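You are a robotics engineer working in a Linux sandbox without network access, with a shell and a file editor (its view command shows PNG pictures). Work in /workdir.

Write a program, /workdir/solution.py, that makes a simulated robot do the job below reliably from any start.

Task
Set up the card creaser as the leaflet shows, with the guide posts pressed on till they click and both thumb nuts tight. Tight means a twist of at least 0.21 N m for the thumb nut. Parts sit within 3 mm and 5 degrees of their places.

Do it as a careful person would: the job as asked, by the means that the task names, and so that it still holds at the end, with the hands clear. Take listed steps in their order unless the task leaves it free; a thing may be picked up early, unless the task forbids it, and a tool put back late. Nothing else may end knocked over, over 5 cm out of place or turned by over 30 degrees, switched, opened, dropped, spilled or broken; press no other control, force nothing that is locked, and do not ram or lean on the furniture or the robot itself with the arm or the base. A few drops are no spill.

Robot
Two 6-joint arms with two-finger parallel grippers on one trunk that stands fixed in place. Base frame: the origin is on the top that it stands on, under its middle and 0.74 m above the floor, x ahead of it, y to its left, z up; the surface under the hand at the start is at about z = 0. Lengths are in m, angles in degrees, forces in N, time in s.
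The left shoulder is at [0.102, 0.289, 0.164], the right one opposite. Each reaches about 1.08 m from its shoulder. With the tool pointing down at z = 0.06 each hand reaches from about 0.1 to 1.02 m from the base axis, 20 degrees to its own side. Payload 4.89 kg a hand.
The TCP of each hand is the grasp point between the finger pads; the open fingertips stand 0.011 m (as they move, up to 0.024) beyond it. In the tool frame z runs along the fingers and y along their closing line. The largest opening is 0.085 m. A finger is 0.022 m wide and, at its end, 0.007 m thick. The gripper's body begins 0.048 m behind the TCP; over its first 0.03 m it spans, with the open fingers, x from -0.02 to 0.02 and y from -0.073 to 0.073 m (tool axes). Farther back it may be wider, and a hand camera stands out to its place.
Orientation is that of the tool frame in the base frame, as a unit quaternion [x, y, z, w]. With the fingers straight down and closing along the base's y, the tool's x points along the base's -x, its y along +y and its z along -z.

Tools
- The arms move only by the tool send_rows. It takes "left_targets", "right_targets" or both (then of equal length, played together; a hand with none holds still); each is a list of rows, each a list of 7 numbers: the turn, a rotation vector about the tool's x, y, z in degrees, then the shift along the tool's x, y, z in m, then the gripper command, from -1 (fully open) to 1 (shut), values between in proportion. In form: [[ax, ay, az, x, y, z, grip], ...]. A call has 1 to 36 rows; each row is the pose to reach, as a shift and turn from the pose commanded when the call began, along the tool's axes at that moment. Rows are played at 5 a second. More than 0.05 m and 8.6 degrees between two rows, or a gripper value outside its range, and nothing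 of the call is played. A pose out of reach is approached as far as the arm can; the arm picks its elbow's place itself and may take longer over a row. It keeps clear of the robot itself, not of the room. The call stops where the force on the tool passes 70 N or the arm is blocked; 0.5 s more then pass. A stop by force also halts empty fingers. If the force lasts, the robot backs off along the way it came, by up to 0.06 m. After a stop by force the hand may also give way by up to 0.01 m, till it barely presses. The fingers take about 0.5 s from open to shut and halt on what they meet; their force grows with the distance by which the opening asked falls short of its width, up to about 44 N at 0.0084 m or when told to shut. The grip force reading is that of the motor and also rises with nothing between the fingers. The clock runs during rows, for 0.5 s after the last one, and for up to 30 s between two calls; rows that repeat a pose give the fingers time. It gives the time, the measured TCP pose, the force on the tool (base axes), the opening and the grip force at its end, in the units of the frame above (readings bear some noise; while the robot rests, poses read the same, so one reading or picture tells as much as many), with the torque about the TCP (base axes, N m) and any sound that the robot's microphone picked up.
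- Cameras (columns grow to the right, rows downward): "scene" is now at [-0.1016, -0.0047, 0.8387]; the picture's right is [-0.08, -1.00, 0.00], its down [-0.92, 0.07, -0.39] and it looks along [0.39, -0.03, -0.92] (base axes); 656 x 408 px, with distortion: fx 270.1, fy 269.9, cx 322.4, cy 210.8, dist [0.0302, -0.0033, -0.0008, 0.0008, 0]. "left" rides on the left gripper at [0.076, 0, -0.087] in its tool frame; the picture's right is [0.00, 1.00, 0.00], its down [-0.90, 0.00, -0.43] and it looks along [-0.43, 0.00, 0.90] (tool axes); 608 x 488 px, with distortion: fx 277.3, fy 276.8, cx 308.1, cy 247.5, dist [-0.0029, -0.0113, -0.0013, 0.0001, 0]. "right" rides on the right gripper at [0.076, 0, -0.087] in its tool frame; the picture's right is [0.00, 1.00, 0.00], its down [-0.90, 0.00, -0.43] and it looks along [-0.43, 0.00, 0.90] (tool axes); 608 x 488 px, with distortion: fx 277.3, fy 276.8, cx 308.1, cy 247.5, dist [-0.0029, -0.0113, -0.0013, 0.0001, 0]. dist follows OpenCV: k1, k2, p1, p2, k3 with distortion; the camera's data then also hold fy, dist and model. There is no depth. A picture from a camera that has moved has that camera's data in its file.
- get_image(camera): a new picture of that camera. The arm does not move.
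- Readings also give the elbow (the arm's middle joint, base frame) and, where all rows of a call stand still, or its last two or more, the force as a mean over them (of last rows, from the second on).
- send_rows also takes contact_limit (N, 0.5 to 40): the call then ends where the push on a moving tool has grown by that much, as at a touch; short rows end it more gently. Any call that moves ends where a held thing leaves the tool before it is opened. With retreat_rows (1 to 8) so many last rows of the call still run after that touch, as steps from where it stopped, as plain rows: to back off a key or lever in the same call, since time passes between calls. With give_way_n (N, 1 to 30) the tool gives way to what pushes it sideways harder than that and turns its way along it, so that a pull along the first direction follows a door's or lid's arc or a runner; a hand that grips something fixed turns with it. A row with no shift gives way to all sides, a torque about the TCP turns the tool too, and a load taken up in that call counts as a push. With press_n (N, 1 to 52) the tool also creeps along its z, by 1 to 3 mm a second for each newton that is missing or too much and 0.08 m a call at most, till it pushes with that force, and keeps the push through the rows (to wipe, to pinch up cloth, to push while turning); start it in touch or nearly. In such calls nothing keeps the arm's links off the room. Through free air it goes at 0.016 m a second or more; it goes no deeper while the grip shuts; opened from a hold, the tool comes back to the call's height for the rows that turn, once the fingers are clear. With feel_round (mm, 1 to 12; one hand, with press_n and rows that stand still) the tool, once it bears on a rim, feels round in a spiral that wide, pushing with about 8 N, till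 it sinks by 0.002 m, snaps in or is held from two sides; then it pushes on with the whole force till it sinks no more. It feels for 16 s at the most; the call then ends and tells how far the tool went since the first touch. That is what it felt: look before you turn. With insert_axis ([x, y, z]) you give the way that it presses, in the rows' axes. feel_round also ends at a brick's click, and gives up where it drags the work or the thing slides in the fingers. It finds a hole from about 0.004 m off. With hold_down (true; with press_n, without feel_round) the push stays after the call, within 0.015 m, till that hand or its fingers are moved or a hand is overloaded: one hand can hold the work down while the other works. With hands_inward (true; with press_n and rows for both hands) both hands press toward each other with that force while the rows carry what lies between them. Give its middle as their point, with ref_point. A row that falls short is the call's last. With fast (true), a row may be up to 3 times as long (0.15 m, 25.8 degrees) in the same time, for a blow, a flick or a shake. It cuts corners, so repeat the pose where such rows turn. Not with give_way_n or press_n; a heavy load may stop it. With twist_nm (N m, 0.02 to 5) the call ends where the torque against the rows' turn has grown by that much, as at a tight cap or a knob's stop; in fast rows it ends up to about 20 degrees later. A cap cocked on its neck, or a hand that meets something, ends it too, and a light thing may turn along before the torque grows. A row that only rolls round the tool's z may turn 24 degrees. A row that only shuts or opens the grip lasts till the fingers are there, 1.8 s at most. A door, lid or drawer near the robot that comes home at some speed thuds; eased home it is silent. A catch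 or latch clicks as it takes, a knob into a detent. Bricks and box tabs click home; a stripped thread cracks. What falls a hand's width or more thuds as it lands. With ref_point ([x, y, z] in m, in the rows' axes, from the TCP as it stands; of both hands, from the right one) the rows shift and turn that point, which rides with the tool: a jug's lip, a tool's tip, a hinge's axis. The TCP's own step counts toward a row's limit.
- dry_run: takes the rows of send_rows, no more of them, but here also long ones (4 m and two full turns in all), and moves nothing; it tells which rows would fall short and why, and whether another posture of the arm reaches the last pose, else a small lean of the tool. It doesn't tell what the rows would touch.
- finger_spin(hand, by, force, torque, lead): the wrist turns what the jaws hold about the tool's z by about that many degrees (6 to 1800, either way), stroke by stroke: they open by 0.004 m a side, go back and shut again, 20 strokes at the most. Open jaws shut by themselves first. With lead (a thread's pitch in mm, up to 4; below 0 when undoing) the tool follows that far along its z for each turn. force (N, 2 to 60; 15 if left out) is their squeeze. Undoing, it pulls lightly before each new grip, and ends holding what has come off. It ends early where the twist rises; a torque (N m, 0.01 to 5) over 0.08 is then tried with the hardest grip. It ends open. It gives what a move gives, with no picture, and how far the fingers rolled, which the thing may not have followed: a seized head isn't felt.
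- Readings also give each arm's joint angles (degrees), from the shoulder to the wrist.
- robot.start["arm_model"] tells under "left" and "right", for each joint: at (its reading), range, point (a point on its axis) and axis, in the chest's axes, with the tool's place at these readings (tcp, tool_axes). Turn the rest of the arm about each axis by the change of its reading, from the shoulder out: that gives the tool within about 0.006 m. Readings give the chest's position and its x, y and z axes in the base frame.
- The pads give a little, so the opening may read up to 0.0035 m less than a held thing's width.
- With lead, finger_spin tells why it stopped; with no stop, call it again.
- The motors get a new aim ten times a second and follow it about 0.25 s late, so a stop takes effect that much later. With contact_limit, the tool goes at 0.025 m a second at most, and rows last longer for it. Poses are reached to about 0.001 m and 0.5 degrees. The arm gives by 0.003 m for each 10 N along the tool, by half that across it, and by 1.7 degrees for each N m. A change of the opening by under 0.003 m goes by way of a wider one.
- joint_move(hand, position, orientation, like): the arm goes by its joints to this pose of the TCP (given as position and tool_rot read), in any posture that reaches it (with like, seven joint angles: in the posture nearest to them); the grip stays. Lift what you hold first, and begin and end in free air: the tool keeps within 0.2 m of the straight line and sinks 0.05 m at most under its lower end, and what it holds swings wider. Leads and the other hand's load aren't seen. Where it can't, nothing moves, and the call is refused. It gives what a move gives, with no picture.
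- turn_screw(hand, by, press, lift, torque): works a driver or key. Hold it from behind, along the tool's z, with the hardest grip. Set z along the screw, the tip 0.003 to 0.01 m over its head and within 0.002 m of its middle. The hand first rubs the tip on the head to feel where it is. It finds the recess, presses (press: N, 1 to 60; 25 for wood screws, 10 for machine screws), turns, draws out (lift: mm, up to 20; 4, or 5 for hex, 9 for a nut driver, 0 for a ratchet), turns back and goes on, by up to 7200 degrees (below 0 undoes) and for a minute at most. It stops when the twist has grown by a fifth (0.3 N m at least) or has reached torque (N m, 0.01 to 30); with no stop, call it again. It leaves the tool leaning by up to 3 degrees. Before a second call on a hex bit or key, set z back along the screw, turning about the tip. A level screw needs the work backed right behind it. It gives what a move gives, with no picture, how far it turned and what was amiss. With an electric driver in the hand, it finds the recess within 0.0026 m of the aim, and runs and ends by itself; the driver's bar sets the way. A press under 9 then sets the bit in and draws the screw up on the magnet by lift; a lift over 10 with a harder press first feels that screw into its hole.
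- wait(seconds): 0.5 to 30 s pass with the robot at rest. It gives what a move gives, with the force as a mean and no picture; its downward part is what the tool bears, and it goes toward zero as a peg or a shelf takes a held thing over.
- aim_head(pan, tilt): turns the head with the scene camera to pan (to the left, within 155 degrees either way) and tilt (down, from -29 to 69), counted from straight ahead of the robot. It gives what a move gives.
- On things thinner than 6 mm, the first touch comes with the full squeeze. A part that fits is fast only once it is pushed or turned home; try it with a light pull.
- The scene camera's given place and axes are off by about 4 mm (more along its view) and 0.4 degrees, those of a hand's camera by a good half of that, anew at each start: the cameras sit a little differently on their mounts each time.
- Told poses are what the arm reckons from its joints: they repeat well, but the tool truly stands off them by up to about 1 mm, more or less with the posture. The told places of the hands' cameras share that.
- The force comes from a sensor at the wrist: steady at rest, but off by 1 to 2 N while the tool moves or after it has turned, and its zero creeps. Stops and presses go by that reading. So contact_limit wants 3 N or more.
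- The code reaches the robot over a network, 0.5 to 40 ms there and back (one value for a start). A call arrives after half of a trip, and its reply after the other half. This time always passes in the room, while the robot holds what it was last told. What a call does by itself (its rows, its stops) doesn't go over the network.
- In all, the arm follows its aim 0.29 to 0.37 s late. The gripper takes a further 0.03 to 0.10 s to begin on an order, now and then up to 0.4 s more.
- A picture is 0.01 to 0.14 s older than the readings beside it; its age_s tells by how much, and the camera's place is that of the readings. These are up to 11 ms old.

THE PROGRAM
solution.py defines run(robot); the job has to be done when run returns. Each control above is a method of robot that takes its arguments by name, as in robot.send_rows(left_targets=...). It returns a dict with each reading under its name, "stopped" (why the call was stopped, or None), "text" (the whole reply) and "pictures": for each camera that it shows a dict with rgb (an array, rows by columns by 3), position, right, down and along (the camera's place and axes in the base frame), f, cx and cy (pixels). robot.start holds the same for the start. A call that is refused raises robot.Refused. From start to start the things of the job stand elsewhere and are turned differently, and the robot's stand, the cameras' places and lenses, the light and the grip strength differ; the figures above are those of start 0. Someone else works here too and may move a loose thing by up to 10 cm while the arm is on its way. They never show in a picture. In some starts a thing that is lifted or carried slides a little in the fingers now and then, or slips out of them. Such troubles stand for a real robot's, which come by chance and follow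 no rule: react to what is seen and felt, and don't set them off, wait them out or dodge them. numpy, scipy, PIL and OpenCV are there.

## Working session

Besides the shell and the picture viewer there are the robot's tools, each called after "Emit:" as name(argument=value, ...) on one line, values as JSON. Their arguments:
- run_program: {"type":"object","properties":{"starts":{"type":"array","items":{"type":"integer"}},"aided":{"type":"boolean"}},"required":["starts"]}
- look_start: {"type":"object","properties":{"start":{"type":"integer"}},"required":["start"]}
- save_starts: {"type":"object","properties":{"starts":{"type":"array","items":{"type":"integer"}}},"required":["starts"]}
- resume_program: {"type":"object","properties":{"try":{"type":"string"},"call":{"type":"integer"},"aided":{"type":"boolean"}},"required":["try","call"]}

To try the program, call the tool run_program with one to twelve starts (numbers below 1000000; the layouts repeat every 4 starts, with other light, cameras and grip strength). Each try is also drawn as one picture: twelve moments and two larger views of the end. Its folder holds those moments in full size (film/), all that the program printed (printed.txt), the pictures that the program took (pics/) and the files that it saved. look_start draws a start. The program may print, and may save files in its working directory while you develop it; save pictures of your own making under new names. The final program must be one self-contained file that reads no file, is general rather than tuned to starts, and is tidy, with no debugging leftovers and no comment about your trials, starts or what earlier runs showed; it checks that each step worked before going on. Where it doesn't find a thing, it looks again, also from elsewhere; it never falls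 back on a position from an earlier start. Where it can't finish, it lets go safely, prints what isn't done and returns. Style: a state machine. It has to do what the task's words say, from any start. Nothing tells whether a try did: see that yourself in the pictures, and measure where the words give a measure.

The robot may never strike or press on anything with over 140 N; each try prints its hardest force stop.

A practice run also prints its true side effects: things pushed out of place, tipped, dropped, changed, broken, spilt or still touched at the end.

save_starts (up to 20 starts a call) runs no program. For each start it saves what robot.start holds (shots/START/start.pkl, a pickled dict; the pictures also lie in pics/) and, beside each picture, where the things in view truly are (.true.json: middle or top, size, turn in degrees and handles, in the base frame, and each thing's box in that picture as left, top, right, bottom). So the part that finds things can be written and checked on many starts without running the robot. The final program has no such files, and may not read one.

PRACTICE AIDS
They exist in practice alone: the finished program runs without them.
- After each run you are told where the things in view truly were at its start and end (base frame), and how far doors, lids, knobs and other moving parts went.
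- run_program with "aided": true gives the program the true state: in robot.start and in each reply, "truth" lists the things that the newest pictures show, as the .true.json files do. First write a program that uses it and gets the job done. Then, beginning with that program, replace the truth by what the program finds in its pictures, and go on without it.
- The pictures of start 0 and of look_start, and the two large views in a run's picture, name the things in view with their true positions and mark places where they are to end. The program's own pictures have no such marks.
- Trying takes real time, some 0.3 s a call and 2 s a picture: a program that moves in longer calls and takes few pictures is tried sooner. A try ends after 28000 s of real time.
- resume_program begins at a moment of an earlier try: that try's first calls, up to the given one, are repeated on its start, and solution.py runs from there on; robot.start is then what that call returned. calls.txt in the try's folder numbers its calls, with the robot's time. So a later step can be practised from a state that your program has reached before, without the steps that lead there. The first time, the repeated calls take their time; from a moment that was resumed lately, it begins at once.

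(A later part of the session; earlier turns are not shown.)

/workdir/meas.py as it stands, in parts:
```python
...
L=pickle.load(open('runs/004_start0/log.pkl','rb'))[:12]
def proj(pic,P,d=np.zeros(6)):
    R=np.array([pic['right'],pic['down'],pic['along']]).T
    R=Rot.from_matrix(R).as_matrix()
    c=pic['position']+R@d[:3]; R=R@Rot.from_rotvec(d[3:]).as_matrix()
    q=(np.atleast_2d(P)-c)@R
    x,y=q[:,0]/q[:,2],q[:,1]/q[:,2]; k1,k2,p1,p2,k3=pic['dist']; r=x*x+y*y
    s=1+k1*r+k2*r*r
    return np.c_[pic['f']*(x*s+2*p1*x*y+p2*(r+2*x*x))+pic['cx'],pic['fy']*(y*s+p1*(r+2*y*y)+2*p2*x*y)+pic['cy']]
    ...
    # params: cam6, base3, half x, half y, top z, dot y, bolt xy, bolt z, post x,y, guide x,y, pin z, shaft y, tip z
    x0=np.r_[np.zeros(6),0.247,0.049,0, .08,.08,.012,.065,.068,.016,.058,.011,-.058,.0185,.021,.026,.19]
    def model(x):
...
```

```bash
cd /workdir; cat > lib1.py <<'EOF'
import numpy as np, cv2, pickle
from scipy.spatial.transform import Rotation as Rot
np.set_printoptions(precision=4,suppress=True)
DOWN = Rot.from_quat([0,1,0,0])
def tool_rot(yaw=0, pitch=0):
    return Rot.from_euler('z', yaw, degrees=True)*Rot.from_euler('y', -pitch, degrees=True)*DOWN
def tip(w): return 0.0235-0.0572*(1-np.sqrt(1-((w/2-0.007)/0.0572)**2))
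def gcmd(w): return float(np.clip(1-2*w/0.0852,-1,1))
class Arm:
    def __init__(s, robot, name):
        s.r=robot; s.n=name; s.sync(robot.start); s.g=-1 if robot.start[name+'_grip_width']>0.08 else 1
    def sync(s,rep):
        s.rep=rep; s.p=np.array(rep[s.n+'_position'],float); s.R=Rot.from_quat(rep[s.n+'_tool_rot'])
    def rows(s, way, step=0.045, ang=8):
        out=[]; p,R=s.p,s.R
        for (q,Q,g) in way:
            q=np.array(q,float)
            d=(R.inv()*Q).as_rotvec()
            n=max(1,int(np.ceil(max(np.linalg.norm(q-p)/step, np.degrees(np.linalg.norm(d))/ang))))
            for i in range(1,n+1):
                out.append((p+(q-p)*i/n, R*Rot.from_rotvec(d*i/n), g))
            p,R=q,Q
        return out
    def go(s, p=None, R=None, g=None, step=0.045, hold=1, tag=None, sync=True, **kw):
        p=s.p if p is None else p
        R=s.R if R is None else R; g=s.g if g is None else g
        rep=s.play(s.rows([(p,R,g)],step)+[(np.array(p,float),R,g)]*hold, sync, **kw)
        if tag or rep['stopped']: s.say(tag,rep)
        return rep
    def say(s,tag,rep):
        n=s.n
        std=('time_s','left','right','chest','head','stops so')
        extra=[l for l in rep['text'].split('\n') if not l.startswith(std)]
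        print(tag,rep['time_s'],rep[n+'_position'],'F',rep.get(n+'_mean force',rep[n+'_ft_force']),'T',rep[n+'_ft_torque'],'w',rep[n+'_grip_width'],rep[n+'_grip_force'],[e[:400] for e in extra if not e.startswith('truth')])
    def play(s, poses, sync=True, **kw):
        for k in range(0,len(poses),36):
            ch=poses[k:k+36]
            rows=[[*map(float,np.degrees((s.R.inv()*Q).as_rotvec())), *map(float,s.R.inv().apply(q-s.p)), float(g)] for q,Q,g in ch]
            rep=s.r.send_rows(**{s.n+'_targets':rows}, **kw)
            s.p,s.R,s.g=ch[-1]; s.rep=rep
            if rep['stopped'] or sync: s.sync(rep)
            if rep['stopped']: break
        return rep
    def turn_to(s,p,y0,y1,g=None):
        n=max(1,int(abs(y1-y0)//90)+1); p0=s.p.copy(); g=s.g if g is None else g
        s.play(s.rows([(p0+(np.array(p)-p0)*i/n,tool_rot(y0+(y1-y0)*i/n),g) for i in range(1,n+1)]))
PL=np.array([0.2467,0.0502,0])
def pick(a,xy,w,ztip,yaw,y0,up=0.26):
    a.go([*a.p[:2],max(a.p[2],0.26)])
    a.turn_to([*xy,0.26],y0,yaw,gcmd(w+0.018))
    a.go([*xy,0.11],tool_rot(yaw)); a.r.get_image(camera=a.n)
    a.go([*xy,ztip+tip(w)+0.01],tool_rot(yaw))
    a.go([*xy,ztip+tip(w)],tool_rot(yaw))
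    a.go(g=1,hold=2,tag='close')
    a.go([*xy,up],tag='lift'); a.r.get_image(camera=a.n)
EOF
cat lib1.py > solution.py; cat >> solution.py <<'EOF'
def run(robot):
    R=Arm(robot,'right'); L=Arm(robot,'left')
    L.go([0.55,0.45,0.38])
    # post
    pick(R,(0.343,-0.232),0.02,0.022,90,0)
    yaw=90-10.7; t=PL+[0.056,-0.0106,0]; off=0.022+tip(0.02)
    R.turn_to(t+[0,0,0.26],90,yaw); R.go(t+[0,0,0.04+off],tool_rot(yaw)); R.go(t+[0,0,0.03+off],tool_rot(yaw),tag='over'); robot.get_image(camera='right')
    print('seat tcp z',0.012+off)
    R.go(t+[0,0,0.005+off],step=0.002,contact_limit=4,tag='touch')
    for i in range(14):
        rep=R.go(R.p+[0,0,-0.001],sync=False,hold=2,tag='push %.4f'%R.p[2])
        if abs(rep['right_ft_force'][2])>38: break
    robot.get_image(camera='right')
    R.go(np.array(R.rep['right_position']),tag='relax')
    R.go(g=gcmd(0.028),hold=2,tag='open'); R.go(t+[0,0,0.26]); robot.get_image(camera='right')
    # second post, 1.5 mm off
    pick(R,(0.199,0.246),0.02,0.022,90,yaw)
    yaw=90+10.7; t=PL+[0.056+0.0015,0.0106,0]
    R.turn_to(t+[0,0,0.26],90,yaw); R.go(t+[0,0,0.04+off],tool_rot(yaw)); R.go(t+[0,0,0.03+off],tool_rot(yaw),tag='over'); robot.get_image(camera='right')
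    R.go(t+[0,0,0.005+off],step=0.002,contact_limit=4,tag='touch')
    R.go(hold=3,press_n=25,feel_round=3,tag='feel')
    R.go(hold=8,press_n=35,tag='press')
    R.go(g=gcmd(0.028),hold=2,tag='open'); R.go(t+[0,0,0.26]); robot.get_image(camera='right')
    # guide
    pick(R,(0.44,0.124),0.024,0.019,75,yaw)
    yaw=90; t=PL+[-0.056,0,0]; off=0.019+tip(0.024)
    R.turn_to(t+[0,0,0.26],75,yaw); R.go(t+[0,0,0.04+off],tool_rot(yaw)); R.go(t+[0,0,0.03+off],tool_rot(yaw),tag='over'); robot.get_image(camera='right')
    print('seat tcp z',0.012+off)
    R.go(t+[0,0,0.005+off],step=0.002,contact_limit=4,tag='touch')
    R.go(hold=6,press_n=12,tag='press')
    R.go(g=gcmd(0.032),hold=2,tag='open'); R.go(t+[0,0,0.26]); robot.get_image(camera='right')
    # red
    pick(R,(0.313,0.21),0.028,0.022,90,yaw)
    t=PL+[0,0.0254,0]; off=0.022+tip(0.028)
    R.go(t+[0,0,0.26],tool_rot(90));R.go(t+[0,0,0.195+off],tool_rot(90),tag='over'); robot.get_image(camera='right')
    R.go(t+[0,0,0.13],step=0.004,contact_limit=4,tag='touch'); robot.get_image(camera='right')
    R.go(R.p+[0,0,0.003])
    R.go(g=gcmd(0.04),hold=3,tag='open'); R.go(t+[0,0,0.26],tag='up'); robot.get_image(camera='right')
EOF
```

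```text
(no output)
```

Emit:
run_program(starts=[0], aided=true)

```text
start 0: the program ran to its end; ended at 113 s after 89 calls; force stops 0; side effects: none; picture: runs/005_start0/film.png
truly, at the start (base frame, m): red spacer middle [0.313, 0.21, 0.019], turned -97.0 degrees; ridged wheel middle [0.114, 0.239, 0.007], turned -68.0 degrees; blue spacer middle [0.338, 0.328, 0.034], turned -90.0 degrees; ridged wheel middle [0.276, 0.272, 0.007], turned -84.0 degrees; yellow spacer middle [0.361, 0.061, 0.009], turned -104.0 degrees; red spacer middle [0.084, -0.046, 0.019], turned -122.0 degrees; grooved wheel middle [0.068, -0.119, 0.007], turned -103.0 degrees; blue spacer middle [0.301, -0.308, 0.034], turned -114.0 degrees; grooved wheel middle [0.216, -0.203, 0.007], turned -121.0 degrees; yellow spacer middle [0.295, -0.111, 0.009], turned -122.0 degrees; card guide middle [0.44, 0.124, 0.023], turned -105.0 degrees; bridge bar middle [0.424, -0.14, 0.006], turned -115.0 degrees; guide post middle [0.199, 0.246, 0.024], turned -89.0 degrees; guide post middle [0.343, -0.232, 0.024], turned -93.0 degrees; thumb nut middle [0.12, -0.213, 0.009], turned -70.0 degrees; leaflet middle [0.646, -0.035, 0.133], turned -93.0 degrees
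truly, at the end (base frame, m): red spacer middle [0.245, 0.075, 0.033], turned -98.0 degrees; ridged wheel middle [0.114, 0.239, 0.007], turned -68.0 degrees; blue spacer middle [0.338, 0.328, 0.034], turned -90.0 degrees; ridged wheel middle [0.276, 0.272, 0.007], turned -84.0 degrees; yellow spacer middle [0.361, 0.061, 0.009], turned -104.0 degrees; red spacer middle [0.084, -0.046, 0.019], turned -122.0 degrees; grooved wheel middle [0.068, -0.119, 0.007], turned -103.0 degrees; blue spacer middle [0.301, -0.308, 0.034], turned -114.0 degrees; grooved wheel middle [0.216, -0.203, 0.007], turned -121.0 degrees; yellow spacer middle [0.295, -0.111, 0.009], turned -122.0 degrees; card guide middle [0.189, 0.05, 0.037], turned -90.0 degrees; bridge bar middle [0.424, -0.14, 0.006], turned -115.0 degrees; guide post middle [0.199, 0.246, 0.024], turned -89.0 degrees; thumb nut middle [0.19, 0.333, 0.009], turned -66.0 degrees; guide post middle [0.301, 0.039, 0.038], turned -103.0 degrees; thumb nut middle [0.12, -0.213, 0.009], turned -70.0 degrees
 0.0, -0.2] T [0.03, -0.09, 0.0] w 0.0199 43.6 []
open 39.0 [0.3013, 0.0398, 0.0591] F [-0.81, -0.24, -0.71] T [0.03, -0.06, 0.01] w 0.0283 0.1 []
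close 47.9 [0.2091, 0.2265, 0.2302] F [-0.83, 0.09, -1.08] T [0.0, -0.11, 0.01] w 0.0 32.8 []
lift 48.8 [0.2084, 0.2285, 0.2343] F [-0.4, -0.2, -1.1] T [0.04, -0.07, -0.01] w 0.0 32.7 []
over 53.1 [0.3043, 0.061, 0.0753] F [-0.3, 0.3, -0.9] T [-0.02, -0.05, 0.0] w 0.0 32.5 []
touch 56.6 [0.304, 0.061, 0.0501] F [-0.5, 0.4, 0.2] T [-0.06, -0.08, 0.0] w 0.0 32.4 []
feel 64.4 [0.3104, 0.0663, 0.0423] F [-0.92, -1.17, 8.31] T [-0.05, -0.03, 0.0] w 0.0 32.6 ['the right tool went since the first touch: [0.0066, 0.0052, -0.0058]', 'stopped in row 4 (right hand): it sank and bears again, or is held from two sides; the commanded pose is now the measured one']
press 66.8 [0.3105, 0.0664, 0.0422] F [-5.04, -6.41, 30.41] T [-0.25, 0.32, -0.01] w 0.0 33.1 []
open 69.5 [0.3113, 0.066, 0.0426] F [3.45, 1.06, -0.59] T [-0.1, -0.07, 0.04] w 0.0288 0.0 []
close 79.3 [0.44, 0.1238, 0.0429] F [-0.37, -0.47, 0.14] T [0.01, 0.0, 0.02] w 0.024 44.2 []
lift 81.2 [0.44, 0.1245, 0.2604] F [-0.2, 0.0, -1.3] T [-0.01, -0.01, -0.02] w 0.024 43.9 []
over 85.7 [0.1901, 0.0497, 0.0724] F [-0.5, -0.5, -0.1] T [0.06, -0.07, 0.01] w 0.024 44.1 []
seat tcp z 0.0542810494813846
touch 87.5 [0.19, 0.05, 0.0651] F [-0.7, 0.4, -2.4] T [0.0, 0.11, -0.03] w 0.024 43.9 ["stopped in row 6 (right hand): the force on the tool changed by as much as was asked; the commanded pose now lies on the row's line, as far along as the tool got"]
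press 89.5 [0.19, 0.0499, 0.0569] F [-4.79, -1.42, 8.61] T [-0.17, 0.08, -0.06] w 0.024 43.6 []
open 91.4 [0.1899, 0.0498, 0.0569] F [-0.07, 0.44, -0.12] T [-0.05, 0.02, 0.01] w 0.0319 0.0 []
close 101.7 [0.3134, 0.2098, 0.0456] F [-0.11, 0.25, 0.07] T [-0.06, -0.01, 0.0] w 0.0276 43.8 []
lift 103.5 [0.3122, 0.2096, 0.2606] F [0.3, 0.1, -0.8] T [-0.01, 0.04, -0.02] w 0.0276 44.3 []
over 106.2 [0.2473, 0.0757, 0.2409] F [0.0, 0.2, -0.4] T [-0.04, 0.01, 0.0] w 0.0276 44.8 []
touch 108.8 [0.2469, 0.0757, 0.2107] F [-0.3, -1.3, 1.0] T [-0.04, 0.11, 0.0] w 0.0276 43.6 ["stopped in row 10 (right hand): the force on the tool changed by as much as was asked; the commanded pose now lies on the row's line, as far along as the tool got"]
open 111.5 [0.2466, 0.0756, 0.2137] F [-0.21, 0.15, -0.58] T [-0.02, -0.04, -0.01] w 0.0403 0.2 ['heard: thud']
up 112.7 [0.2468, 0.0757, 0.2603] F [0.6, -0.4, -0.9] T [0.06, 0.07, -0.02] w 0.0403 0.1 []
```

```bash
cd /workdir; head -24 runs/005_start0/printed.txt | cut -c1-220; ls runs/005_start0/pics/*png | xargs -n1 basename | tr '\n' ' '; python3 -c "
import cv2,numpy as np,glob
fs=sorted(glob.glob('runs/005_start0/pics/*_right.png'))[1:]
idx=[0,1,2,3,4,9,10,11,13,14,16,17]
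ims=[cv2.resize(cv2.imread(fs[i])[::-1,::-1][70:330,170:430],None,fx=1.7,fy=1.7,interpolation=cv2.INTER_CUBIC) for i in idx if i<len(fs)]
while len(ims)<12: ims.append(ims[0]*0)
cv2.imwrite('v/a.png',np.vstack([np.hstack(ims[i:i+4]) for i in range(0,12,4)]))
"
```

```text
close 10.7 [0.3426, -0.2312, 0.0452] F [-0.74, 2.74, 0.01] T [-0.3, -0.19, 0.0] w 0.0199 43.5 []
lift 12.5 [0.3438, -0.2327, 0.2603] F [-0.3, 3.1, -1.0] T [-0.36, -0.14, 0.0] w 0.0199 44.0 []
over 17.4 [0.3029, 0.0401, 0.0761] F [-0.2, 3.1, 0.4] T [-0.38, -0.14, 0.0] w 0.0199 44.1 []
seat tcp z 0.05742127449558526
touch 19.2 [0.3031, 0.0396, 0.0675] F [-0.4, -0.2, -0.6] T [0.07, 0.01, 0.01] w 0.0199 43.8 ["stopped in row 6 (right hand): the force on the tool changed by as much as was asked; the commanded pose now lies on the row's
push 0.0675 20.5 [0.3029, 0.0397, 0.0673] F [-0.93, -0.69, 1.64] T [0.09, 0.02, 0.0] w 0.0199 43.5 []
push 0.0665 21.7 [0.3024, 0.0399, 0.0669] F [-1.68, -0.74, 3.82] T [0.06, 0.03, 0.0] w 0.0199 43.7 []
push 0.0655 23.0 [0.3023, 0.04, 0.0667] F [-4.15, -0.72, 4.95] T [0.08, 0.04, -0.01] w 0.0199 43.2 []
push 0.0645 24.2 [0.3022, 0.04, 0.0665] F [-5.15, -1.02, 7.79] T [-0.04, 0.1, -0.01] w 0.0199 43.8 []
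push 0.0635 25.4 [0.302, 0.04, 0.0622] F [-3.03, 0.22, 0.17] T [0.1, 0.11, 0.0] w 0.0199 43.8 []
push 0.0625 26.7 [0.302, 0.0399, 0.0617] F [-2.82, 0.44, 0.11] T [0.11, 0.09, 0.0] w 0.0199 43.7 []
push 0.0615 27.9 [0.3022, 0.0398, 0.0601] F [-3.14, 0.5, -0.06] T [0.11, 0.02, 0.0] w 0.0199 43.8 []
push 0.0605 29.1 [0.3022, 0.0398, 0.0601] F [-3.29, 0.41, 0.46] T [0.1, -0.02, 0.0] w 0.0199 43.9 []
push 0.0595 30.4 [0.3014, 0.0398, 0.0591] F [-4.41, 0.62, 2.17] T [0.09, -0.1, 0.03] w 0.0199 43.3 ['heard: snap']
push 0.0585 31.6 [0.3014, 0.0398, 0.0591] F [-4.35, -0.14, 3.34] T [0.07, -0.04, -0.02] w 0.0199 44.3 []
push 0.0575 32.8 [0.3014, 0.0398, 0.0591] F [-4.78, -0.89, 6.01] T [0.05, -0.01, 0.0] w 0.0199 43.6 []
push 0.0565 34.1 [0.3014, 0.0398, 0.0591] F [-5.36, -1.49, 8.6] T [0.06, -0.04, 0.0] w 0.0199 43.5 []
push 0.0555 35.3 [0.3014, 0.0398, 0.0591] F [-6.05, -2.02, 11.13] T [0.04, -0.05, 0.01] w 0.0199 43.8 []
push 0.0545 36.5 [0.3014, 0.0398, 0.0591] F [-6.47, -2.64, 13.93] T [0.02, -0.01, -0.01] w 0.0199 44.3 []
relax 37.6 [0.3013, 0.0398, 0.0591] F [-1.1, 0.0, -0.2] T [0.03, -0.09, 0.0] w 0.0199 43.6 []
open 39.0 [0.3013, 0.0398, 0.0591] F [-0.81, -0.24, -0.71] T [0.03, -0.06, 0.01] w 0.0283 0.1 []
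close 47.9 [0.2091, 0.2265, 0.2302] F [-0.83, 0.09, -1.08] T [0.0, -0.11, 0.01] w 0.0 32.8 []
lift 48.8 [0.2084, 0.2285, 0.2343] F [-0.4, -0.2, -1.1] T [0.04, -0.07, -0.01] w 0.0 32.7 []
over 53.1 [0.3043, 0.061, 0.0753] F [-0.3, 0.3, -0.9] T [-0.02, -0.05, 0.0] w 0.0 32.5 []
000_left.png 000_right.png 000_scene.png 006_right.png 012_right.png 017_right.png 036_right.png 041_right.png 045_right.png 051_right.png 056_right.png 064_right.png 069_right.png 075_right.png 079_right.png 086_right.png 090_right.png 096_right.png 100_right.png 102_right.png 107_right.png 
```

View /workdir/v/a.png

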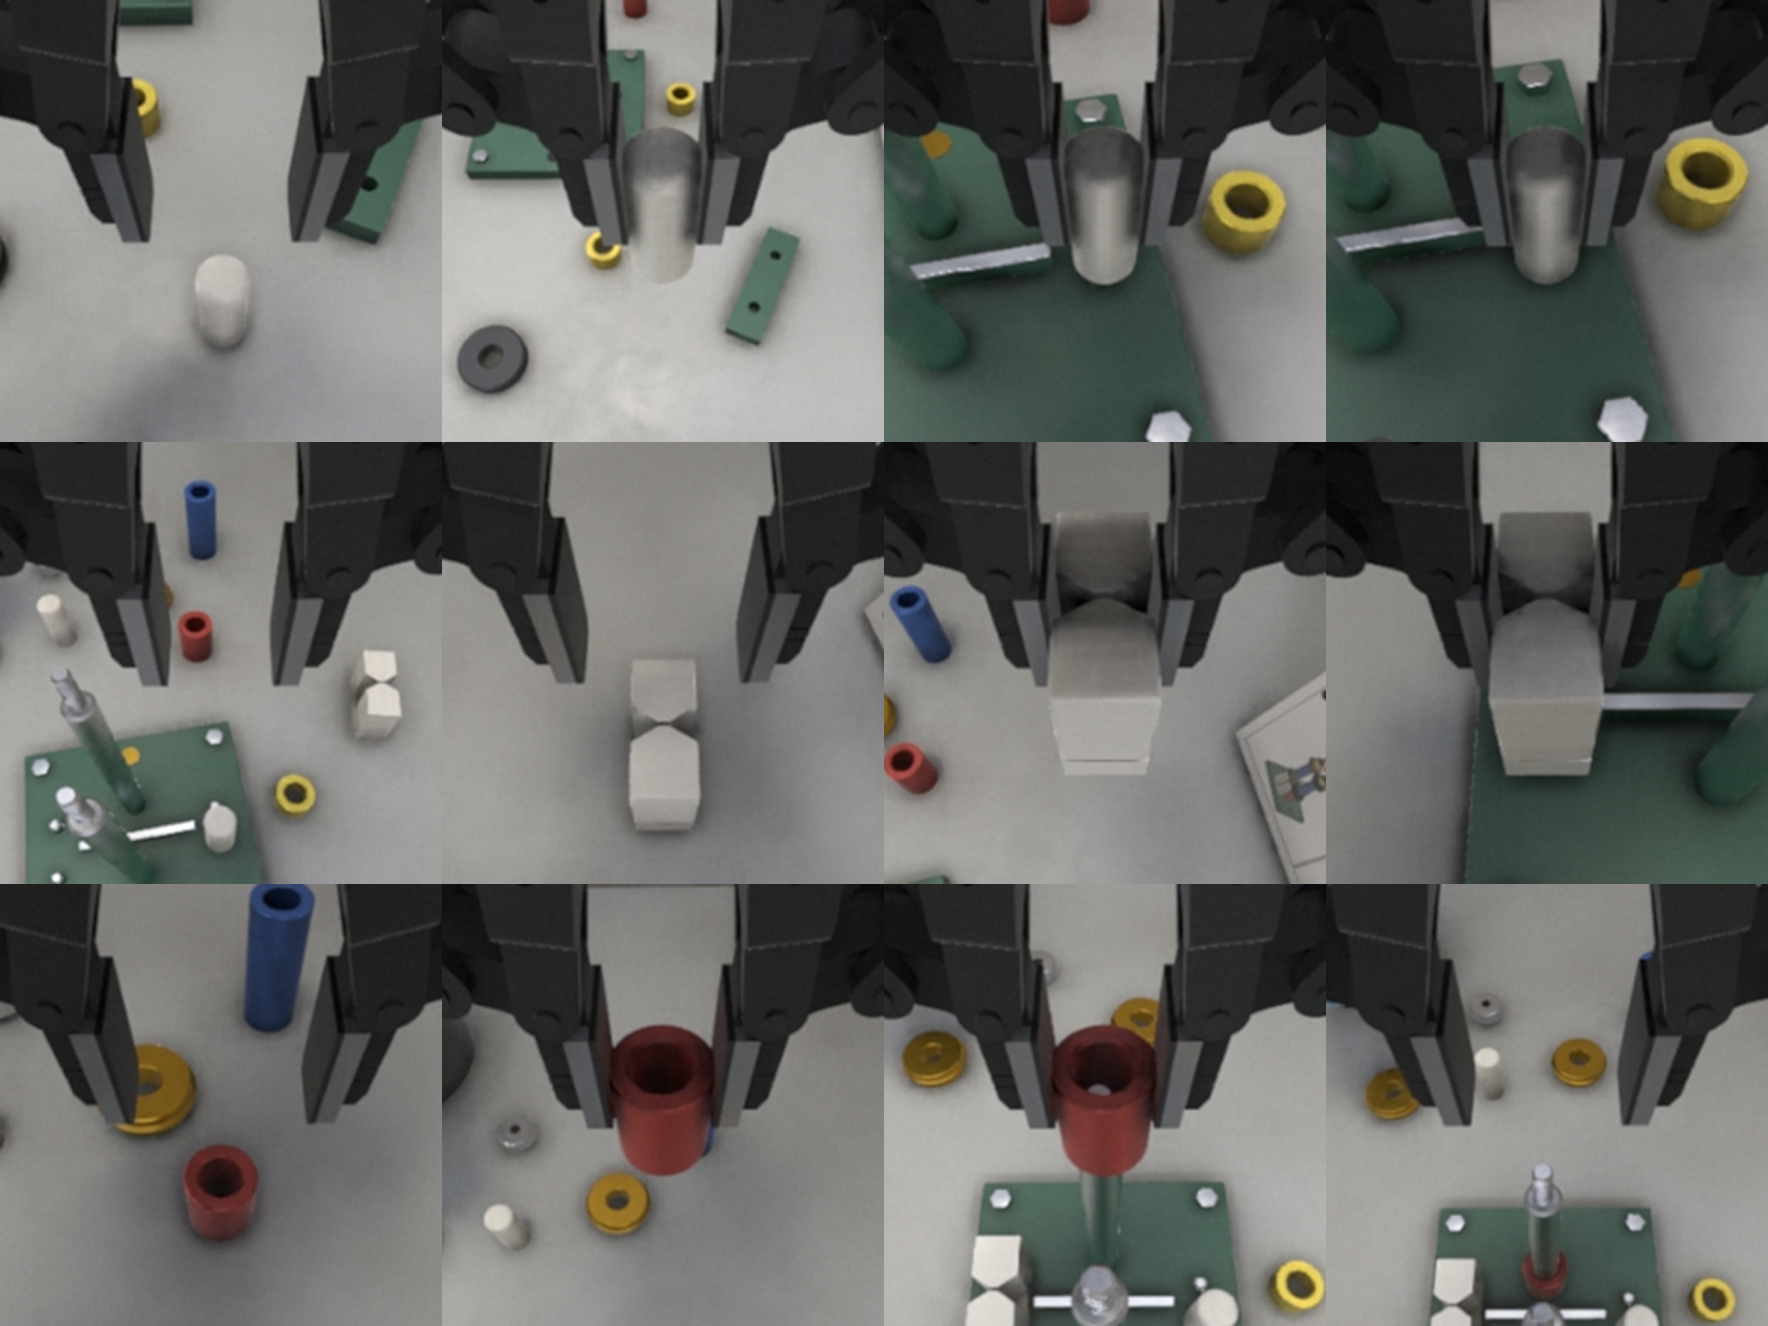

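```bash
cd /workdir; python3 -c "
import pickle,numpy as np
from scipy.spatial.transform import Rotation as Rot
np.set_printoptions(precision=3,suppress=True,linewidth=150)
L=pickle.load(open('runs/004_start0/log.pkl','rb'))
for e in L[:13]+L[-1:]:
    n=e['cam']; p=e['pic']; R=Rot.from_quat(e['rep'][n+'_tool_rot']); t=np.array(e['rep'][n+'_position'])
    C=Rot.from_matrix(np.array([p['right'],p['down'],p['along']]).T)
    print(R.inv().apply(p['position']-t)*1000, (p['position']-t-R.apply([0.076,0,-0.087]))*1000,(R.inv()*C).as_euler('xyz',degrees=True))
for i in range(12):
    d=pickle.load(open(f'shots/{i}/start.pkl','rb'))
    o=[]
    for n in('left','right'):
        p=d['pictures'][n]; R=Rot.from_quat(d[n+'_tool_rot']); t=np.array(d[n+'_position'])
        o+=[R.inv().apply(p['position']-t)*1000, (np.array(d['arm_model'][n]['tcp'])+d['chest position']-t)*1000]
    print(*o,p['f'],p['cx'],p['cy'],p['dist'])
"
```

```text
[ 74.9   0.4 -86.3] [ 1.1  0.4 -0.7] [-25.594   0.004  90.02 ]
[ 75.461   1.051 -86.3  ] [ 1.151  0.264 -0.7  ] [-25.552   0.055  89.954]
[ 75.957   0.503 -86.52 ] [ 0.486 -0.129 -0.481] [-25.47    0.163  90.009]
[ 74.987  -0.872 -86.329] [ 1.263  0.44  -0.668] [-25.476   0.023  89.976]
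[ 75.871  -1.579 -86.027] [ 1.301  0.902 -0.976] [-25.546  -0.059  89.883]
[ 76.626  -0.709 -86.257] [ 0.626  0.704 -0.747] [-25.346  -0.008  89.96 ]
[ 74.653   0.522 -86.499] [ 1.345  0.531 -0.495] [-25.48   -0.065  90.029]
[ 74.655   0.421 -86.299] [ 1.345  0.431 -0.695] [-25.5    -0.022  90.019]
[ 75.358  -0.886 -86.714] [ 0.885  0.646 -0.285] [-25.419  -0.064  89.984]
[ 75.274  -0.986 -86.242] [ 0.984  0.735 -0.752] [-25.451  -0.109  89.916]
[ 75.941  -0.723 -86.258] [ 0.719  0.607 -0.436] [-25.534  -0.04   89.945]
[ 75.451  -0.408 -85.94 ] [ 1.112  0.536 -0.262] [-25.496   0.033  89.981]
[ 75.993  -1.063 -86.022] [ 1.062  0.883 -0.426] [-25.557   0.045  89.943]
[ 75.859   0.185 -85.715] [-0.185  0.146 -1.285] [-25.558  -0.089  89.951]
[ 76.   -0.2 -85.9] [-0.2  0.2  0.1] [ 74.7     0.151 -86.3  ] [ 0.1 -0.1 -0.1] 277.3 308.1 247.5 [-0.003 -0.011 -0.001  0.     0.   ]
[ 75.3   0.2 -86.2] [0.2 0.  0. ] [ 76.327   0.273 -86.652] [-0.1 -0.1  0. ] 277.3 308.1 247.5 [-0.003 -0.011 -0.001  0.     0.   ]
[ 75.872  -0.5   -86.148] [ 0.  -0.1  0. ] [ 75.6   0.6 -86.3] [-0.1  0.  -0.1] 277.3 308.1 247.5 [-0.003 -0.011 -0.001  0.     0.   ]
[ 75.6   0.3 -85.8] [-0.1  0.  -0.1] [ 75.528  -0.9   -86.251] [0.  0.1 0.1] 277.3 308.1 247.5 [-0.003 -0.011 -0.001  0.     0.   ]
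[ 75.873   0.2   -86.548] [ 0.1  0.1 -0. ] [ 74.901  -0.45  -86.5  ] [ 0.1 -0.1 -0.1] 277.3 308.1 247.5 [-0.003 -0.011 -0.001  0.     0.   ]
[ 75.827   0.2   -86.452] [-0.1  0.   0.1] [ 75.672  -0.551 -86.649] [0.1 0.1 0.2] 277.3 308.1 247.5 [-0.003 -0.011 -0.001  0.     0.   ]
[ 75.3  -0.3 -86.1] [-0.2  0.2  0.1] [ 76.2     0.727 -86.402] [ 0.2  0.3 -0.2] 277.3 308.1 247.5 [-0.003 -0.011 -0.001  0.     0.   ]
[ 75.8  -0.6 -86. ] [-0.2 -0.2  0.1] [ 75.557   1.093 -86.299] [-0.2 -0.1 -0.2] 277.3 308.1 247.5 [-0.003 -0.011 -0.001  0.     0.   ]
[ 76.2     0.048 -86.2  ] [-0.3  0.  -0.1] [ 75.128  -0.4   -86.15 ] [-0.1  0.  -0.2] 277.3 308.1 247.5 [-0.003 -0.011 -0.001  0.     0.   ]
[ 76.4     0.125 -86.1  ] [-0.1  0.1  0. ] [ 74.927   0.1   -86.45 ] [ 0.  0. -0.] 277.3 308.1 247.5 [-0.003 -0.011 -0.001  0.     0.   ]
[ 75.4   0.2 -86.3] [-0.3  0.4  0.2] [ 76.6  -0.2 -86.2] [ 0.   0.5 -0. ] 277.3 308.1 247.5 [-0.003 -0.011 -0.001  0.     0.   ]
[ 75.1   0.1 -86.3] [0.1 0.1 0.1] [ 76.1    -0.446 -86.599] [0.  0.2 0.1] 277.3 308.1 247.5 [-0.003 -0.011 -0.001  0.     0.   ]
```

```bash
cd /workdir; sed -i "s#^def proj#import sys\nfor e in L:\n    p=e['pic']; C=Rot.from_matrix(np.array([p['right'],p['down'],p['along']]).T); M=Rot.from_euler('xyz',[-25.5,0,90],degrees=True)\n    T=C*M.inv() if sys.argv[1]=='c' else Rot.from_quat(e['rep']['right_tool_rot'])\n    p['position']=np.array(e['rep']['right_position'])+T.apply([0.0757,0,-0.0863]); p['right'],p['down'],p['along']=(T*M).as_matrix().T\ndef proj#; s#0.247,0.049,0, .08,.08,.012,.065,.068,.016,.058,.011,-.058,.0185,.021#0.2455,0.0497,0, .08,.08,.013,.064,.066,.018,.056,.0106,-.056,.018,.024#" meas.py; python3 meas.py c 2>/dev/null | tail -16;  python3 meas.py q 2>/dev/null | tail -16 | head -3
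```

```text
78 453 0.11598730895628648 0.20148113586780447 0.28036240202534185
[-0.4369 -0.0424 -0.487 ] [-0.1441  0.2138  0.2177] [0.2457 0.0497] -0.08138296403151977
{'hx': 79.86, 'hy': 80.08, 'tz': 12.92, 'dy': 64.21, 'b': 66.03, 'bz': 18.27, 'px': 55.88, 'py': 10.63, 'gx': -56.1, 'gy': 17.97, 'pz': 23.84, 'sy': 25.32, 'sz': 190.22}
0 [ 0.0482 -0.2188] [0, 1, 2, 4, 5, 6, 7, 8, 9]
1 [ 0.0549 -0.1742] [2, 3, 4, 5, 6, 8, 9]
2 [0.1932 0.0067] [2, 3, 4, 5, 6, 7, 8, 9]
3 [-0.0702 -0.1471] [0, 2, 3, 4, 5, 7, 8, 9]
4 [ 0.0751 -0.2688] [0, 1, 2, 3, 4, 5, 6, 7, 9]
5 [-0.0119 -0.3434] [1, 2, 3, 4, 6, 7, 8, 9, 11, 10]
6 [ 0.0496 -0.2304] [0, 1, 4, 5, 6, 7, 8, 9]
7 [0.1609 0.5301] [4, 5, 7]
8 [-0.0123 -0.135 ] [1, 3, 5, 7, 9]
9 [-0.1842 -0.3669] [1, 3, 5, 6, 7, 8]
10 nan [10]
11 [ 0.097  -1.3937] [0, 7, 10, 11]
[((5, 11), array([ 0.186 , -1.0906])), ((5, 10), array([ 0.1695, -0.7868])), ((10, 10), array([-0.3481,  0.3793])), ((11, 10), array([-0.4277, -0.31  ])), ((11, 11), array([-0.2164,  0.795 ]))]
78 429 0.12315955780277649 0.23336267000832503 0.2890154260357816
[-0.4278 -0.2919 -0.2128] [-0.1637  0.2259  0.2484] [0.2454 0.0498] -0.1439620567606408
{'hx': 79.68, 'hy': 79.86, 'tz': 13.1, 'dy': 64.14, 'b': 66.0, 'bz': 18.07, 'px': 55.77, 'py': 10.6, 'gx': -56.11, 'gy': 18.0, 'pz': 23.62, 'sy': 25.35, 'sz': 189.94}
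```

```bash
cd /workdir; sed -i 's/PL=np.array(\[0.2467,0.0502,0\])/PL=np.array([0.2453,0.0500,0])/' lib1.py; cat lib1.py > solution.py; cat >> solution.py <<'EOF'
def run(robot):
    R=Arm(robot,'right'); L=Arm(robot,'left'); Y={'right':0,'left':0}
    def park(a,p=None):
        s=1 if a.n=='left' else -1
        a.go([*a.p[:2],max(a.p[2],0.3)]); a.turn_to([0.42,s*0.42,0.38] if p is None else p,Y[a.n],0,-1); Y[a.n]=0; a.say('park',a.rep)
    def ring(a,xy,w,h,ztip,yaw,side,seat,pyaw):
        print('---',xy,w,h)
        pick(a,xy,w,ztip,yaw,Y[a.n]); t=PL+[0,side*0.0254,0]; off=ztip+tip(w)
        a.turn_to(t+[0,0,max(0.26,0.2+off)],yaw,pyaw); Y[a.n]=pyaw
        a.go(t+[0,0,0.197+off],tool_rot(pyaw)); a.go(t+[0,0,0.197+off],tool_rot(pyaw),tag='over'); robot.get_image(camera=a.n)
        z=max(0.143,seat+off-0.003); print('seat',seat+off)
        a.go(t+[0,0,z],step=0.004,contact_limit=4,tag='touch')
        if a.p[2]>z+0.007:
            a.go(hold=3,press_n=10,feel_round=3,tag='feel'); a.go([*a.p[:2],z],step=0.004,contact_limit=6,tag='touch2')
        a.go(g=gcmd(w+0.008),hold=3,tag='open'); a.go(t+[0,0,0.26]); robot.get_image(camera=a.n)
    park(L)
    ring(R,(0.084,-0.046),0.028,0.037,0.025,135,-1,0.014,90)
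    ring(R,(0.068,-0.119),0.05,0.014,0.002,135,-1,0.051,90)
    ring(R,(0.301,-0.308),0.028,0.068,0.048,0,-1,0.065,90)
    ring(R,(0.216,-0.203),0.05,0.014,0.002,90,-1,0.133,90)
    ring(R,(0.295,-0.111),0.028,0.018,0.003,90,-1,0.147,90)
    park(R)
    ring(L,(0.313,0.21),0.028,0.037,0.025,-90,1,0.014,-90)
    ring(L,(0.276,0.272),0.05,0.014,0.002,-60,1,0.051,-90)
    park(L)
    print('--- bar')
    pick(R,(0.424,-0.14),0.028,0.002,65,0); off=0.002+tip(0.028)
    R.turn_to(PL+[0,0,0.26],65,90); R.go(PL+[0,0,0.197+off],tool_rot(90)); R.go(PL+[0,0,0.197+off],tool_rot(90),tag='over'); robot.get_image(camera='right')
    print('seat',0.165+off)
    R.go(PL+[0,0,0.16+off],step=0.003,contact_limit=4,tag='touch'); R.go(hold=5,press_n=8,tag='press')
    R.go(g=gcmd(0.036),hold=3,tag='open'); R.go(PL+[0,0,0.26]); robot.get_image(camera='right'); Y['right']=90
    park(R)
    R.turn_to([0.44,-0.14,0.62],0,0); R.say('tuck',R.rep); print(R.rep['right_joint angles'],R.rep['right_elbow'])
    print('--- nut')
    pick(L,(0.12,-0.213),0.03,0.005,-135,0); off=0.005+tip(0.03); t=PL+[0,-0.0254,0]
    L.turn_to(t+[0,0,0.26],-135,-90); L.go(t+[0,0,0.197+off],tool_rot(-90)); L.go(t+[0,0,0.197+off],tool_rot(-90),tag='over'); robot.get_image(camera='left')
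    print('seat',0.177+off)
    L.go(t+[0,0,0.17+off],step=0.002,contact_limit=4,tag='touch'); robot.get_image(camera='left')
    L.go(hold=5,press_n=6,tag='press')
    for i in range(8):
        rep=robot.finger_spin(hand='left',by=720,force=15,torque=0.3,lead=1.25); L.say('spin',rep); print(rep['left_tool_rot'],rep['left_joint angles'],[k for k in rep if not k.startswith(('left_','right_'))])
        robot.get_image(camera='left')
        if rep['stopped']: break
    L.sync(rep); L.g=gcmd(0.04); L.go(L.p+[0,0,0.05]); robot.get_image(camera='left')
EOF
```

```text
(no output)
```

Emit:
run_program(starts=[0], aided=true)

```text
start 0: the program ran to its end; ended at 260 s after 176 calls; force stops 0; side effects: none; picture: runs/006_start0/film.png
truly, at the start (base frame, m): red spacer middle [0.313, 0.21, 0.019], turned -97.0 degrees; ridged wheel middle [0.114, 0.239, 0.007], turned -68.0 degrees; blue spacer middle [0.338, 0.328, 0.034], turned -90.0 degrees; ridged wheel middle [0.276, 0.272, 0.007], turned -84.0 degrees; yellow spacer middle [0.361, 0.061, 0.009], turned -104.0 degrees; red spacer middle [0.084, -0.046, 0.019], turned -122.0 degrees; grooved wheel middle [0.068, -0.119, 0.007], turned -103.0 degrees; blue spacer middle [0.301, -0.308, 0.034], turned -114.0 degrees; grooved wheel middle [0.216, -0.203, 0.007], turned -121.0 degrees; yellow spacer middle [0.295, -0.111, 0.009], turned -122.0 degrees; card guide middle [0.44, 0.124, 0.023], turned -105.0 degrees; bridge bar middle [0.424, -0.14, 0.006], turned -115.0 degrees; guide post middle [0.199, 0.246, 0.024], turned -89.0 degrees; guide post middle [0.343, -0.232, 0.024], turned -93.0 degrees; thumb nut middle [0.12, -0.213, 0.009], turned -70.0 degrees; leaflet middle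 [0.646, -0.035, 0.133], turned -93.0 degrees
truly, at the end (base frame, m): ridged wheel middle [0.114, 0.239, 0.007], turned -68.0 degrees; blue spacer middle [0.338, 0.328, 0.034], turned -90.0 degrees; ridged wheel middle [0.245, 0.075, 0.058], turned -112.0 degrees; yellow spacer middle [0.361, 0.061, 0.009], turned -104.0 degrees; grooved wheel middle [0.245, 0.024, 0.058], turned -144.0 degrees; blue spacer middle [0.245, 0.024, 0.099], turned -18.0 degrees; grooved wheel middle [0.245, 0.024, 0.14], turned -121.0 degrees; yellow spacer middle [0.245, 0.024, 0.156], turned -122.0 degrees; card guide middle [0.44, 0.124, 0.023], turned -105.0 degrees; bridge bar middle [0.245, 0.05, 0.172], turned -90.0 degrees; guide post middle [0.199, 0.246, 0.024], turned -89.0 degrees; thumb nut middle [0.19, 0.333, 0.009], turned -66.0 degrees; guide post middle [0.343, -0.232, 0.024], turned -93.0 degrees; thumb nut middle [0.12, -0.213, 0.009], turned -70.0 degrees; leaflet middle [0.646, -0.035, 0.133], turned -93.0 degrees
 [-0.0004, -0.0001, 0.0002]', 'stopped in row 4 (left hand): it sank and bears again, or is held from two sides; the commanded pose is now the measured one']
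touch2 202.3 [0.2445, 0.0752, 0.1431] F [0.7, 0.1, -2.1] T [-0.04, -0.02, 0.0] w 0.0499 43.7 []
open 203.9 [0.2445, 0.0752, 0.1431] F [0.02, 0.01, -0.21] T [0.0, 0.01, -0.01] w 0.0581 0.1 []
park 209.5 [0.4205, 0.4203, 0.3796] F [-1.5, -3.7, 1.4] T [0.51, -0.16, 0.07] w 0.0852 0.0 []
--- bar
close 218.5 [0.4238, -0.1401, 0.0258] F [-0.02, -1.18, 1.77] T [0.16, 0.04, -0.01] w 0.0281 44.3 []
lift 220.5 [0.4248, -0.1408, 0.2596] F [0.1, -1.5, -1.2] T [0.18, 0.03, -0.01] w 0.0281 44.0 []
over 224.6 [0.2451, 0.0496, 0.222] F [0.1, -0.7, -0.7] T [0.11, 0.01, -0.01] w 0.0281 43.5 []
seat 0.19007006253299358
touch 227.5 [0.2454, 0.05, 0.1955] F [-0.7, 0.2, 1.5] T [-0.02, -0.12, 0.0] w 0.0281 43.6 ["stopped in row 12 (right hand): the force on the tool changed by as much as was asked; the commanded pose now lies on the row's line, as far along as the tool got"]
press 229.3 [0.2454, 0.0501, 0.1954] F [-1.18, -0.66, 6.75] T [-0.15, -0.02, 0.0] w 0.0281 43.7 []
open 231.4 [0.2454, 0.05, 0.1955] F [-0.22, -0.29, 0.98] T [0.01, -0.05, 0.01] w 0.036 0.1 []
park 236.7 [0.4211, -0.4192, 0.3797] F [0.0, -2.9, 0.7] T [0.3, 0.08, -0.02] w 0.0852 0.1 []
tuck 239.2 [0.441, -0.1385, 0.6179] F [-0.4, -3.4, 0.2] T [0.4, 0.04, -0.02] w 0.0852 0.0 []
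[20.3, 10.9, 0.0, 33.8, 44.5, 90.6, 20.2] [0.1331, -0.386, 0.581]
--- nut
close 248.2 [0.1517, -0.1462, 0.2732] F [0.54, 0.99, -0.55] T [-0.13, 0.06, -0.02] w 0.0 35.0 []
lift 249.0 [0.1517, -0.1462, 0.2732] F [0.5, 0.9, -0.6] T [-0.12, 0.05, -0.02] w 0.0 35.3 []
over 252.8 [0.2452, 0.0245, 0.225] F [-0.2, -0.1, -0.2] T [0.0, -0.03, 0.01] w 0.0 35.6 []
seat 0.20493779656731007
touch 254.9 [0.245, 0.0244, 0.2148] F [0.0, 0.0, 0.8] T [-0.02, 0.0, 0.0] w 0.0 35.0 ["stopped in row 8 (left hand): the force on the tool changed by as much as was asked; the commanded pose now lies on the row's line, as far along as the tool got"]
press 256.7 [0.245, 0.0244, 0.2147] F [-0.7, 1.03, 5.46] T [0.0, 0.0, 0.0] w 0.0 35.4 []
spin 258.9 [0.2453, 0.0255, 0.2147] F [-0.14, 0.07, 1.45] T [-0.02, 0.03, 0.0] w 0.0 36.0 ['fingers rolled: 0.0', 'strokes: 0', 'stopped: the jaws are shut, and hold nothing']
[0.709, 0.705, 0.0, -0.003] [47.0, -7.4, 0.0, 116.5, 108.8, 90.0, -43.3] ['stopped', 'text', 'time_s', 'chest position', 'chest axes', 'head pan, tilt', 'fingers rolled', 'strokes', 'truth', 'pictures']
```

```bash
cd /workdir; cut -c1-420 runs/006_start0/printed.txt | sed 's/the commanded pose.*//' | grep -v "^lift\|^over" | head -62
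```

```text
park 2.7 [0.4189, 0.4199, 0.3799] F [-0.4, 0.0, -0.1] T [0.0, -0.05, 0.0] w 0.0852 0.0 []
--- (0.084, -0.046) 0.028 0.037
close 13.3 [0.084, -0.0463, 0.0484] F [-1.28, 3.97, 0.62] T [-0.46, -0.29, 0.01] w 0.0271 43.6 []
seat 0.06207006253299357
touch 25.2 [0.245, 0.0243, 0.1429] F [-0.3, -0.3, 0.2] T [0.04, -0.04, 0.0] w 0.0271 43.7 []
open 26.8 [0.2451, 0.0243, 0.1429] F [-0.14, -0.16, 0.17] T [0.01, -0.02, 0.0] w 0.036 0.2 ['heard: thud']
--- (0.068, -0.119) 0.05 0.014
close 36.5 [0.0673, -0.1196, 0.0227] F [-0.81, 1.21, 0.48] T [-0.15, -0.08, 0.0] w 0.0492 43.1 []
seat 0.07359401440306287
touch 46.7 [0.2453, 0.025, 0.1577] F [0.1, 0.4, -1.0] T [0.01, 0.0, -0.02] w 0.0492 44.0 ["stopped in row 18 (right hand): the force on the tool changed by as much as was asked; 
feel 52.1 [0.2449, 0.025, 0.1428] F [-0.83, -0.42, 5.89] T [-0.07, -0.05, -0.01] w 0.0492 43.5 ['the right tool went since the first touch: [-0.0004, 0.0, 0.0]', 'stopped in row 4 (right hand): it sank and bears again, or is held from two sides; 
touch2 53.2 [0.2449, 0.025, 0.1428] F [0.3, -0.4, 0.2] T [0.01, 0.03, 0.0] w 0.0492 43.8 []
open 54.8 [0.2449, 0.0251, 0.1428] F [0.25, -0.14, -0.07] T [0.01, 0.06, 0.0] w 0.0581 0.1 []
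--- (0.301, -0.308) 0.028 0.068
close 65.5 [0.301, -0.3088, 0.0715] F [0.99, -3.76, 1.2] T [0.4, 0.23, -0.01] w 0.0276 43.3 []
seat 0.13607006253299359
touch 75.2 [0.2451, 0.024, 0.2355] F [0.2, 0.5, -0.9] T [-0.08, 0.04, 0.01] w 0.0276 44.0 ["stopped in row 11 (right hand): the force on the tool changed by as much as was asked; 
feel 87.8 [0.2454, 0.0241, 0.1552] F [0.29, -1.87, 0.04] T [-0.12, 0.03, 0.02] w 0.0276 43.4 []
touch2 89.4 [0.2456, 0.024, 0.1431] F [-0.1, -4.5, 1.6] T [-0.09, 0.07, 0.01] w 0.0276 43.6 []
open 91.5 [0.2456, 0.0239, 0.143] F [0.44, 0.37, 0.81] T [-0.05, 0.06, 0.0] w 0.0365 0.1 []
--- (0.216, -0.203) 0.05 0.014
close 101.4 [0.2162, -0.2029, 0.0225] F [-0.07, 0.51, 0.52] T [-0.08, -0.02, -0.01] w 0.0492 43.2 []
seat 0.1555940144030629
touch 111.7 [0.2449, 0.0246, 0.1555] F [0.0, 0.6, 0.5] T [-0.08, -0.06, 0.0] w 0.0492 43.5 ["stopped in row 18 (right hand): the force on the tool changed by as much as was asked; 
open 113.3 [0.2449, 0.0246, 0.1554] F [-0.34, 0.44, -0.12] T [-0.07, -0.06, 0.0] w 0.0583 0.1 []
--- (0.295, -0.111) 0.028 0.018
close 122.6 [0.295, -0.1108, 0.0264] F [0.08, 0.35, 1.04] T [-0.07, 0.0, -0.01] w 0.0281 44.2 []
seat 0.17307006253299356
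touch 131.2 [0.2451, 0.0249, 0.1895] F [-0.6, -0.4, -1.0] T [0.02, -0.11, 0.0] w 0.0281 44.4 ["stopped in row 11 (right hand): the force on the tool changed by as much as was asked; 
feel 137.3 [0.2453, 0.0239, 0.1733] F [-0.15, -2.02, 5.39] T [-0.07, -0.08, 0.01] w 0.0281 43.9 ['the right tool went since the first touch: [0.0001, -0.0009, 0.0001]', 'stopped in row 4 (right hand): it sank and bears again, or is held from two sides; 
touch2 138.3 [0.2454, 0.024, 0.1733] F [-0.2, -0.6, 0.6] T [0.09, -0.03, 0.0] w 0.0281 43.3 ["stopped in row 2 (right hand): the force on the tool changed by as much as was asked; 
open 140.0 [0.2454, 0.024, 0.1732] F [-0.4, -0.83, -0.02] T [0.13, -0.05, -0.01] w 0.0355 0.1 []
park 145.3 [0.4199, -0.4202, 0.3791] F [0.5, -4.3, 0.8] T [0.5, 0.17, -0.03] w 0.0852 0.0 []
--- (0.313, 0.21) 0.028 0.037
close 155.0 [0.3128, 0.2103, 0.048] F [1.51, 3.83, -0.95] T [-0.5, 0.11, -0.06] w 0.0276 43.4 []
seat 0.06207006253299357
touch 163.1 [0.2453, 0.0751, 0.2115] F [-0.3, 0.4, -0.4] T [-0.01, 0.02, -0.03] w 0.0276 43.8 ["stopped in row 11 (left hand): the force on the tool changed by as much as was asked; 
feel 172.7 [0.2447, 0.0755, 0.1428] F [-0.89, 0.25, 3.16] T [-0.03, 0.01, -0.02] w 0.0276 43.6 ['the left tool went since the first touch: [-0.0005, 0.0005, 0.0001]', 'stopped in row 4 (left hand): it sank and bears again, or is held from two sides; 
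touch2 173.8 [0.2446, 0.0755, 0.1427] F [-0.4, 0.9, 0.3] T [-0.05, -0.01, -0.01] w 0.0276 43.5 []
open 175.4 [0.2446, 0.0755, 0.1427] F [0.0, 0.12, 0.02] T [-0.04, 0.01, 0.0] w 0.0365 0.0 []
--- (0.276, 0.272) 0.05 0.014
close 184.9 [0.2767, 0.2718, 0.0223] F [-0.71, -1.04, 1.18] T [0.16, -0.03, 0.04] w 0.0499 43.6 []
seat 0.07359401440306287
touch 193.6 [0.2452, 0.0752, 0.1862] F [-0.1, 0.0, -2.2] T [0.02, -0.01, 0.0] w 0.0499 43.6 ["stopped in row 11 (left hand): the force on the tool changed by as much as was asked; 
feel 201.3 [0.2446, 0.0752, 0.1429] F [-0.36, -1.4, 2.02] T [0.01, -0.02, 0.01] w 0.0499 43.6 ['the left tool went since the first touch: [-0.0004, -0.0001, 0.0002]', 'stopped in row 4 (left hand): it sank and bears again, or is held from two sides; 
touch2 202.3 [0.2445, 0.0752, 0.1431] F [0.7, 0.1, -2.1] T [-0.04, -0.02, 0.0] w 0.0499 43.7 []
open 203.9 [0.2445, 0.0752, 0.1431] F [0.02, 0.01, -0.21] T [0.0, 0.01, -0.01] w 0.0581 0.1 []
park 209.5 [0.4205, 0.4203, 0.3796] F [-1.5, -3.7, 1.4] T [0.51, -0.16, 0.07] w 0.0852 0.0 []
--- bar
close 218.5 [0.4238, -0.1401, 0.0258] F [-0.02, -1.18, 1.77] T [0.16, 0.04, -0.01] w 0.0281 44.3 []
seat 0.19007006253299358
touch 227.5 [0.2454, 0.05, 0.1955] F [-0.7, 0.2, 1.5] T [-0.02, -0.12, 0.0] w 0.0281 43.6 ["stopped in row 12 (right hand): the force on the tool changed by as much as was asked; 
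press 229.3 [0.2454, 0.0501, 0.1954] F [-1.18, -0.66, 6.75] T [-0.15, -0.02, 0.0] w 0.0281 43.7 []
open 231.4 [0.2454, 0.05, 0.1955] F [-0.22, -0.29, 0.98] T [0.01, -0.05, 0.01] w 0.036 0.1 []
park 236.7 [0.4211, -0.4192, 0.3797] F [0.0, -2.9, 0.7] T [0.3, 0.08, -0.02] w 0.0852 0.1 []
tuck 239.2 [0.441, -0.1385, 0.6179] F [-0.4, -3.4, 0.2] T [0.4, 0.04, -0.02] w 0.0852 0.0 []
[20.3, 10.9, 0.0, 33.8, 44.5, 90.6, 20.2] [0.1331, -0.386, 0.581]
--- nut
close 248.2 [0.1517, -0.1462, 0.2732] F [0.54, 0.99, -0.55] T [-0.13, 0.06, -0.02] w 0.0 35.0 []
seat 0.20493779656731007
touch 254.9 [0.245, 0.0244, 0.2148] F [0.0, 0.0, 0.8] T [-0.02, 0.0, 0.0] w 0.0 35.0 ["stopped in row 8 (left hand): the force on the tool changed by as much as was asked; 
press 256.7 [0.245, 0.0244, 0.2147] F [-0.7, 1.03, 5.46] T [0.0, 0.0, 0.0] w 0.0 35.4 []
```

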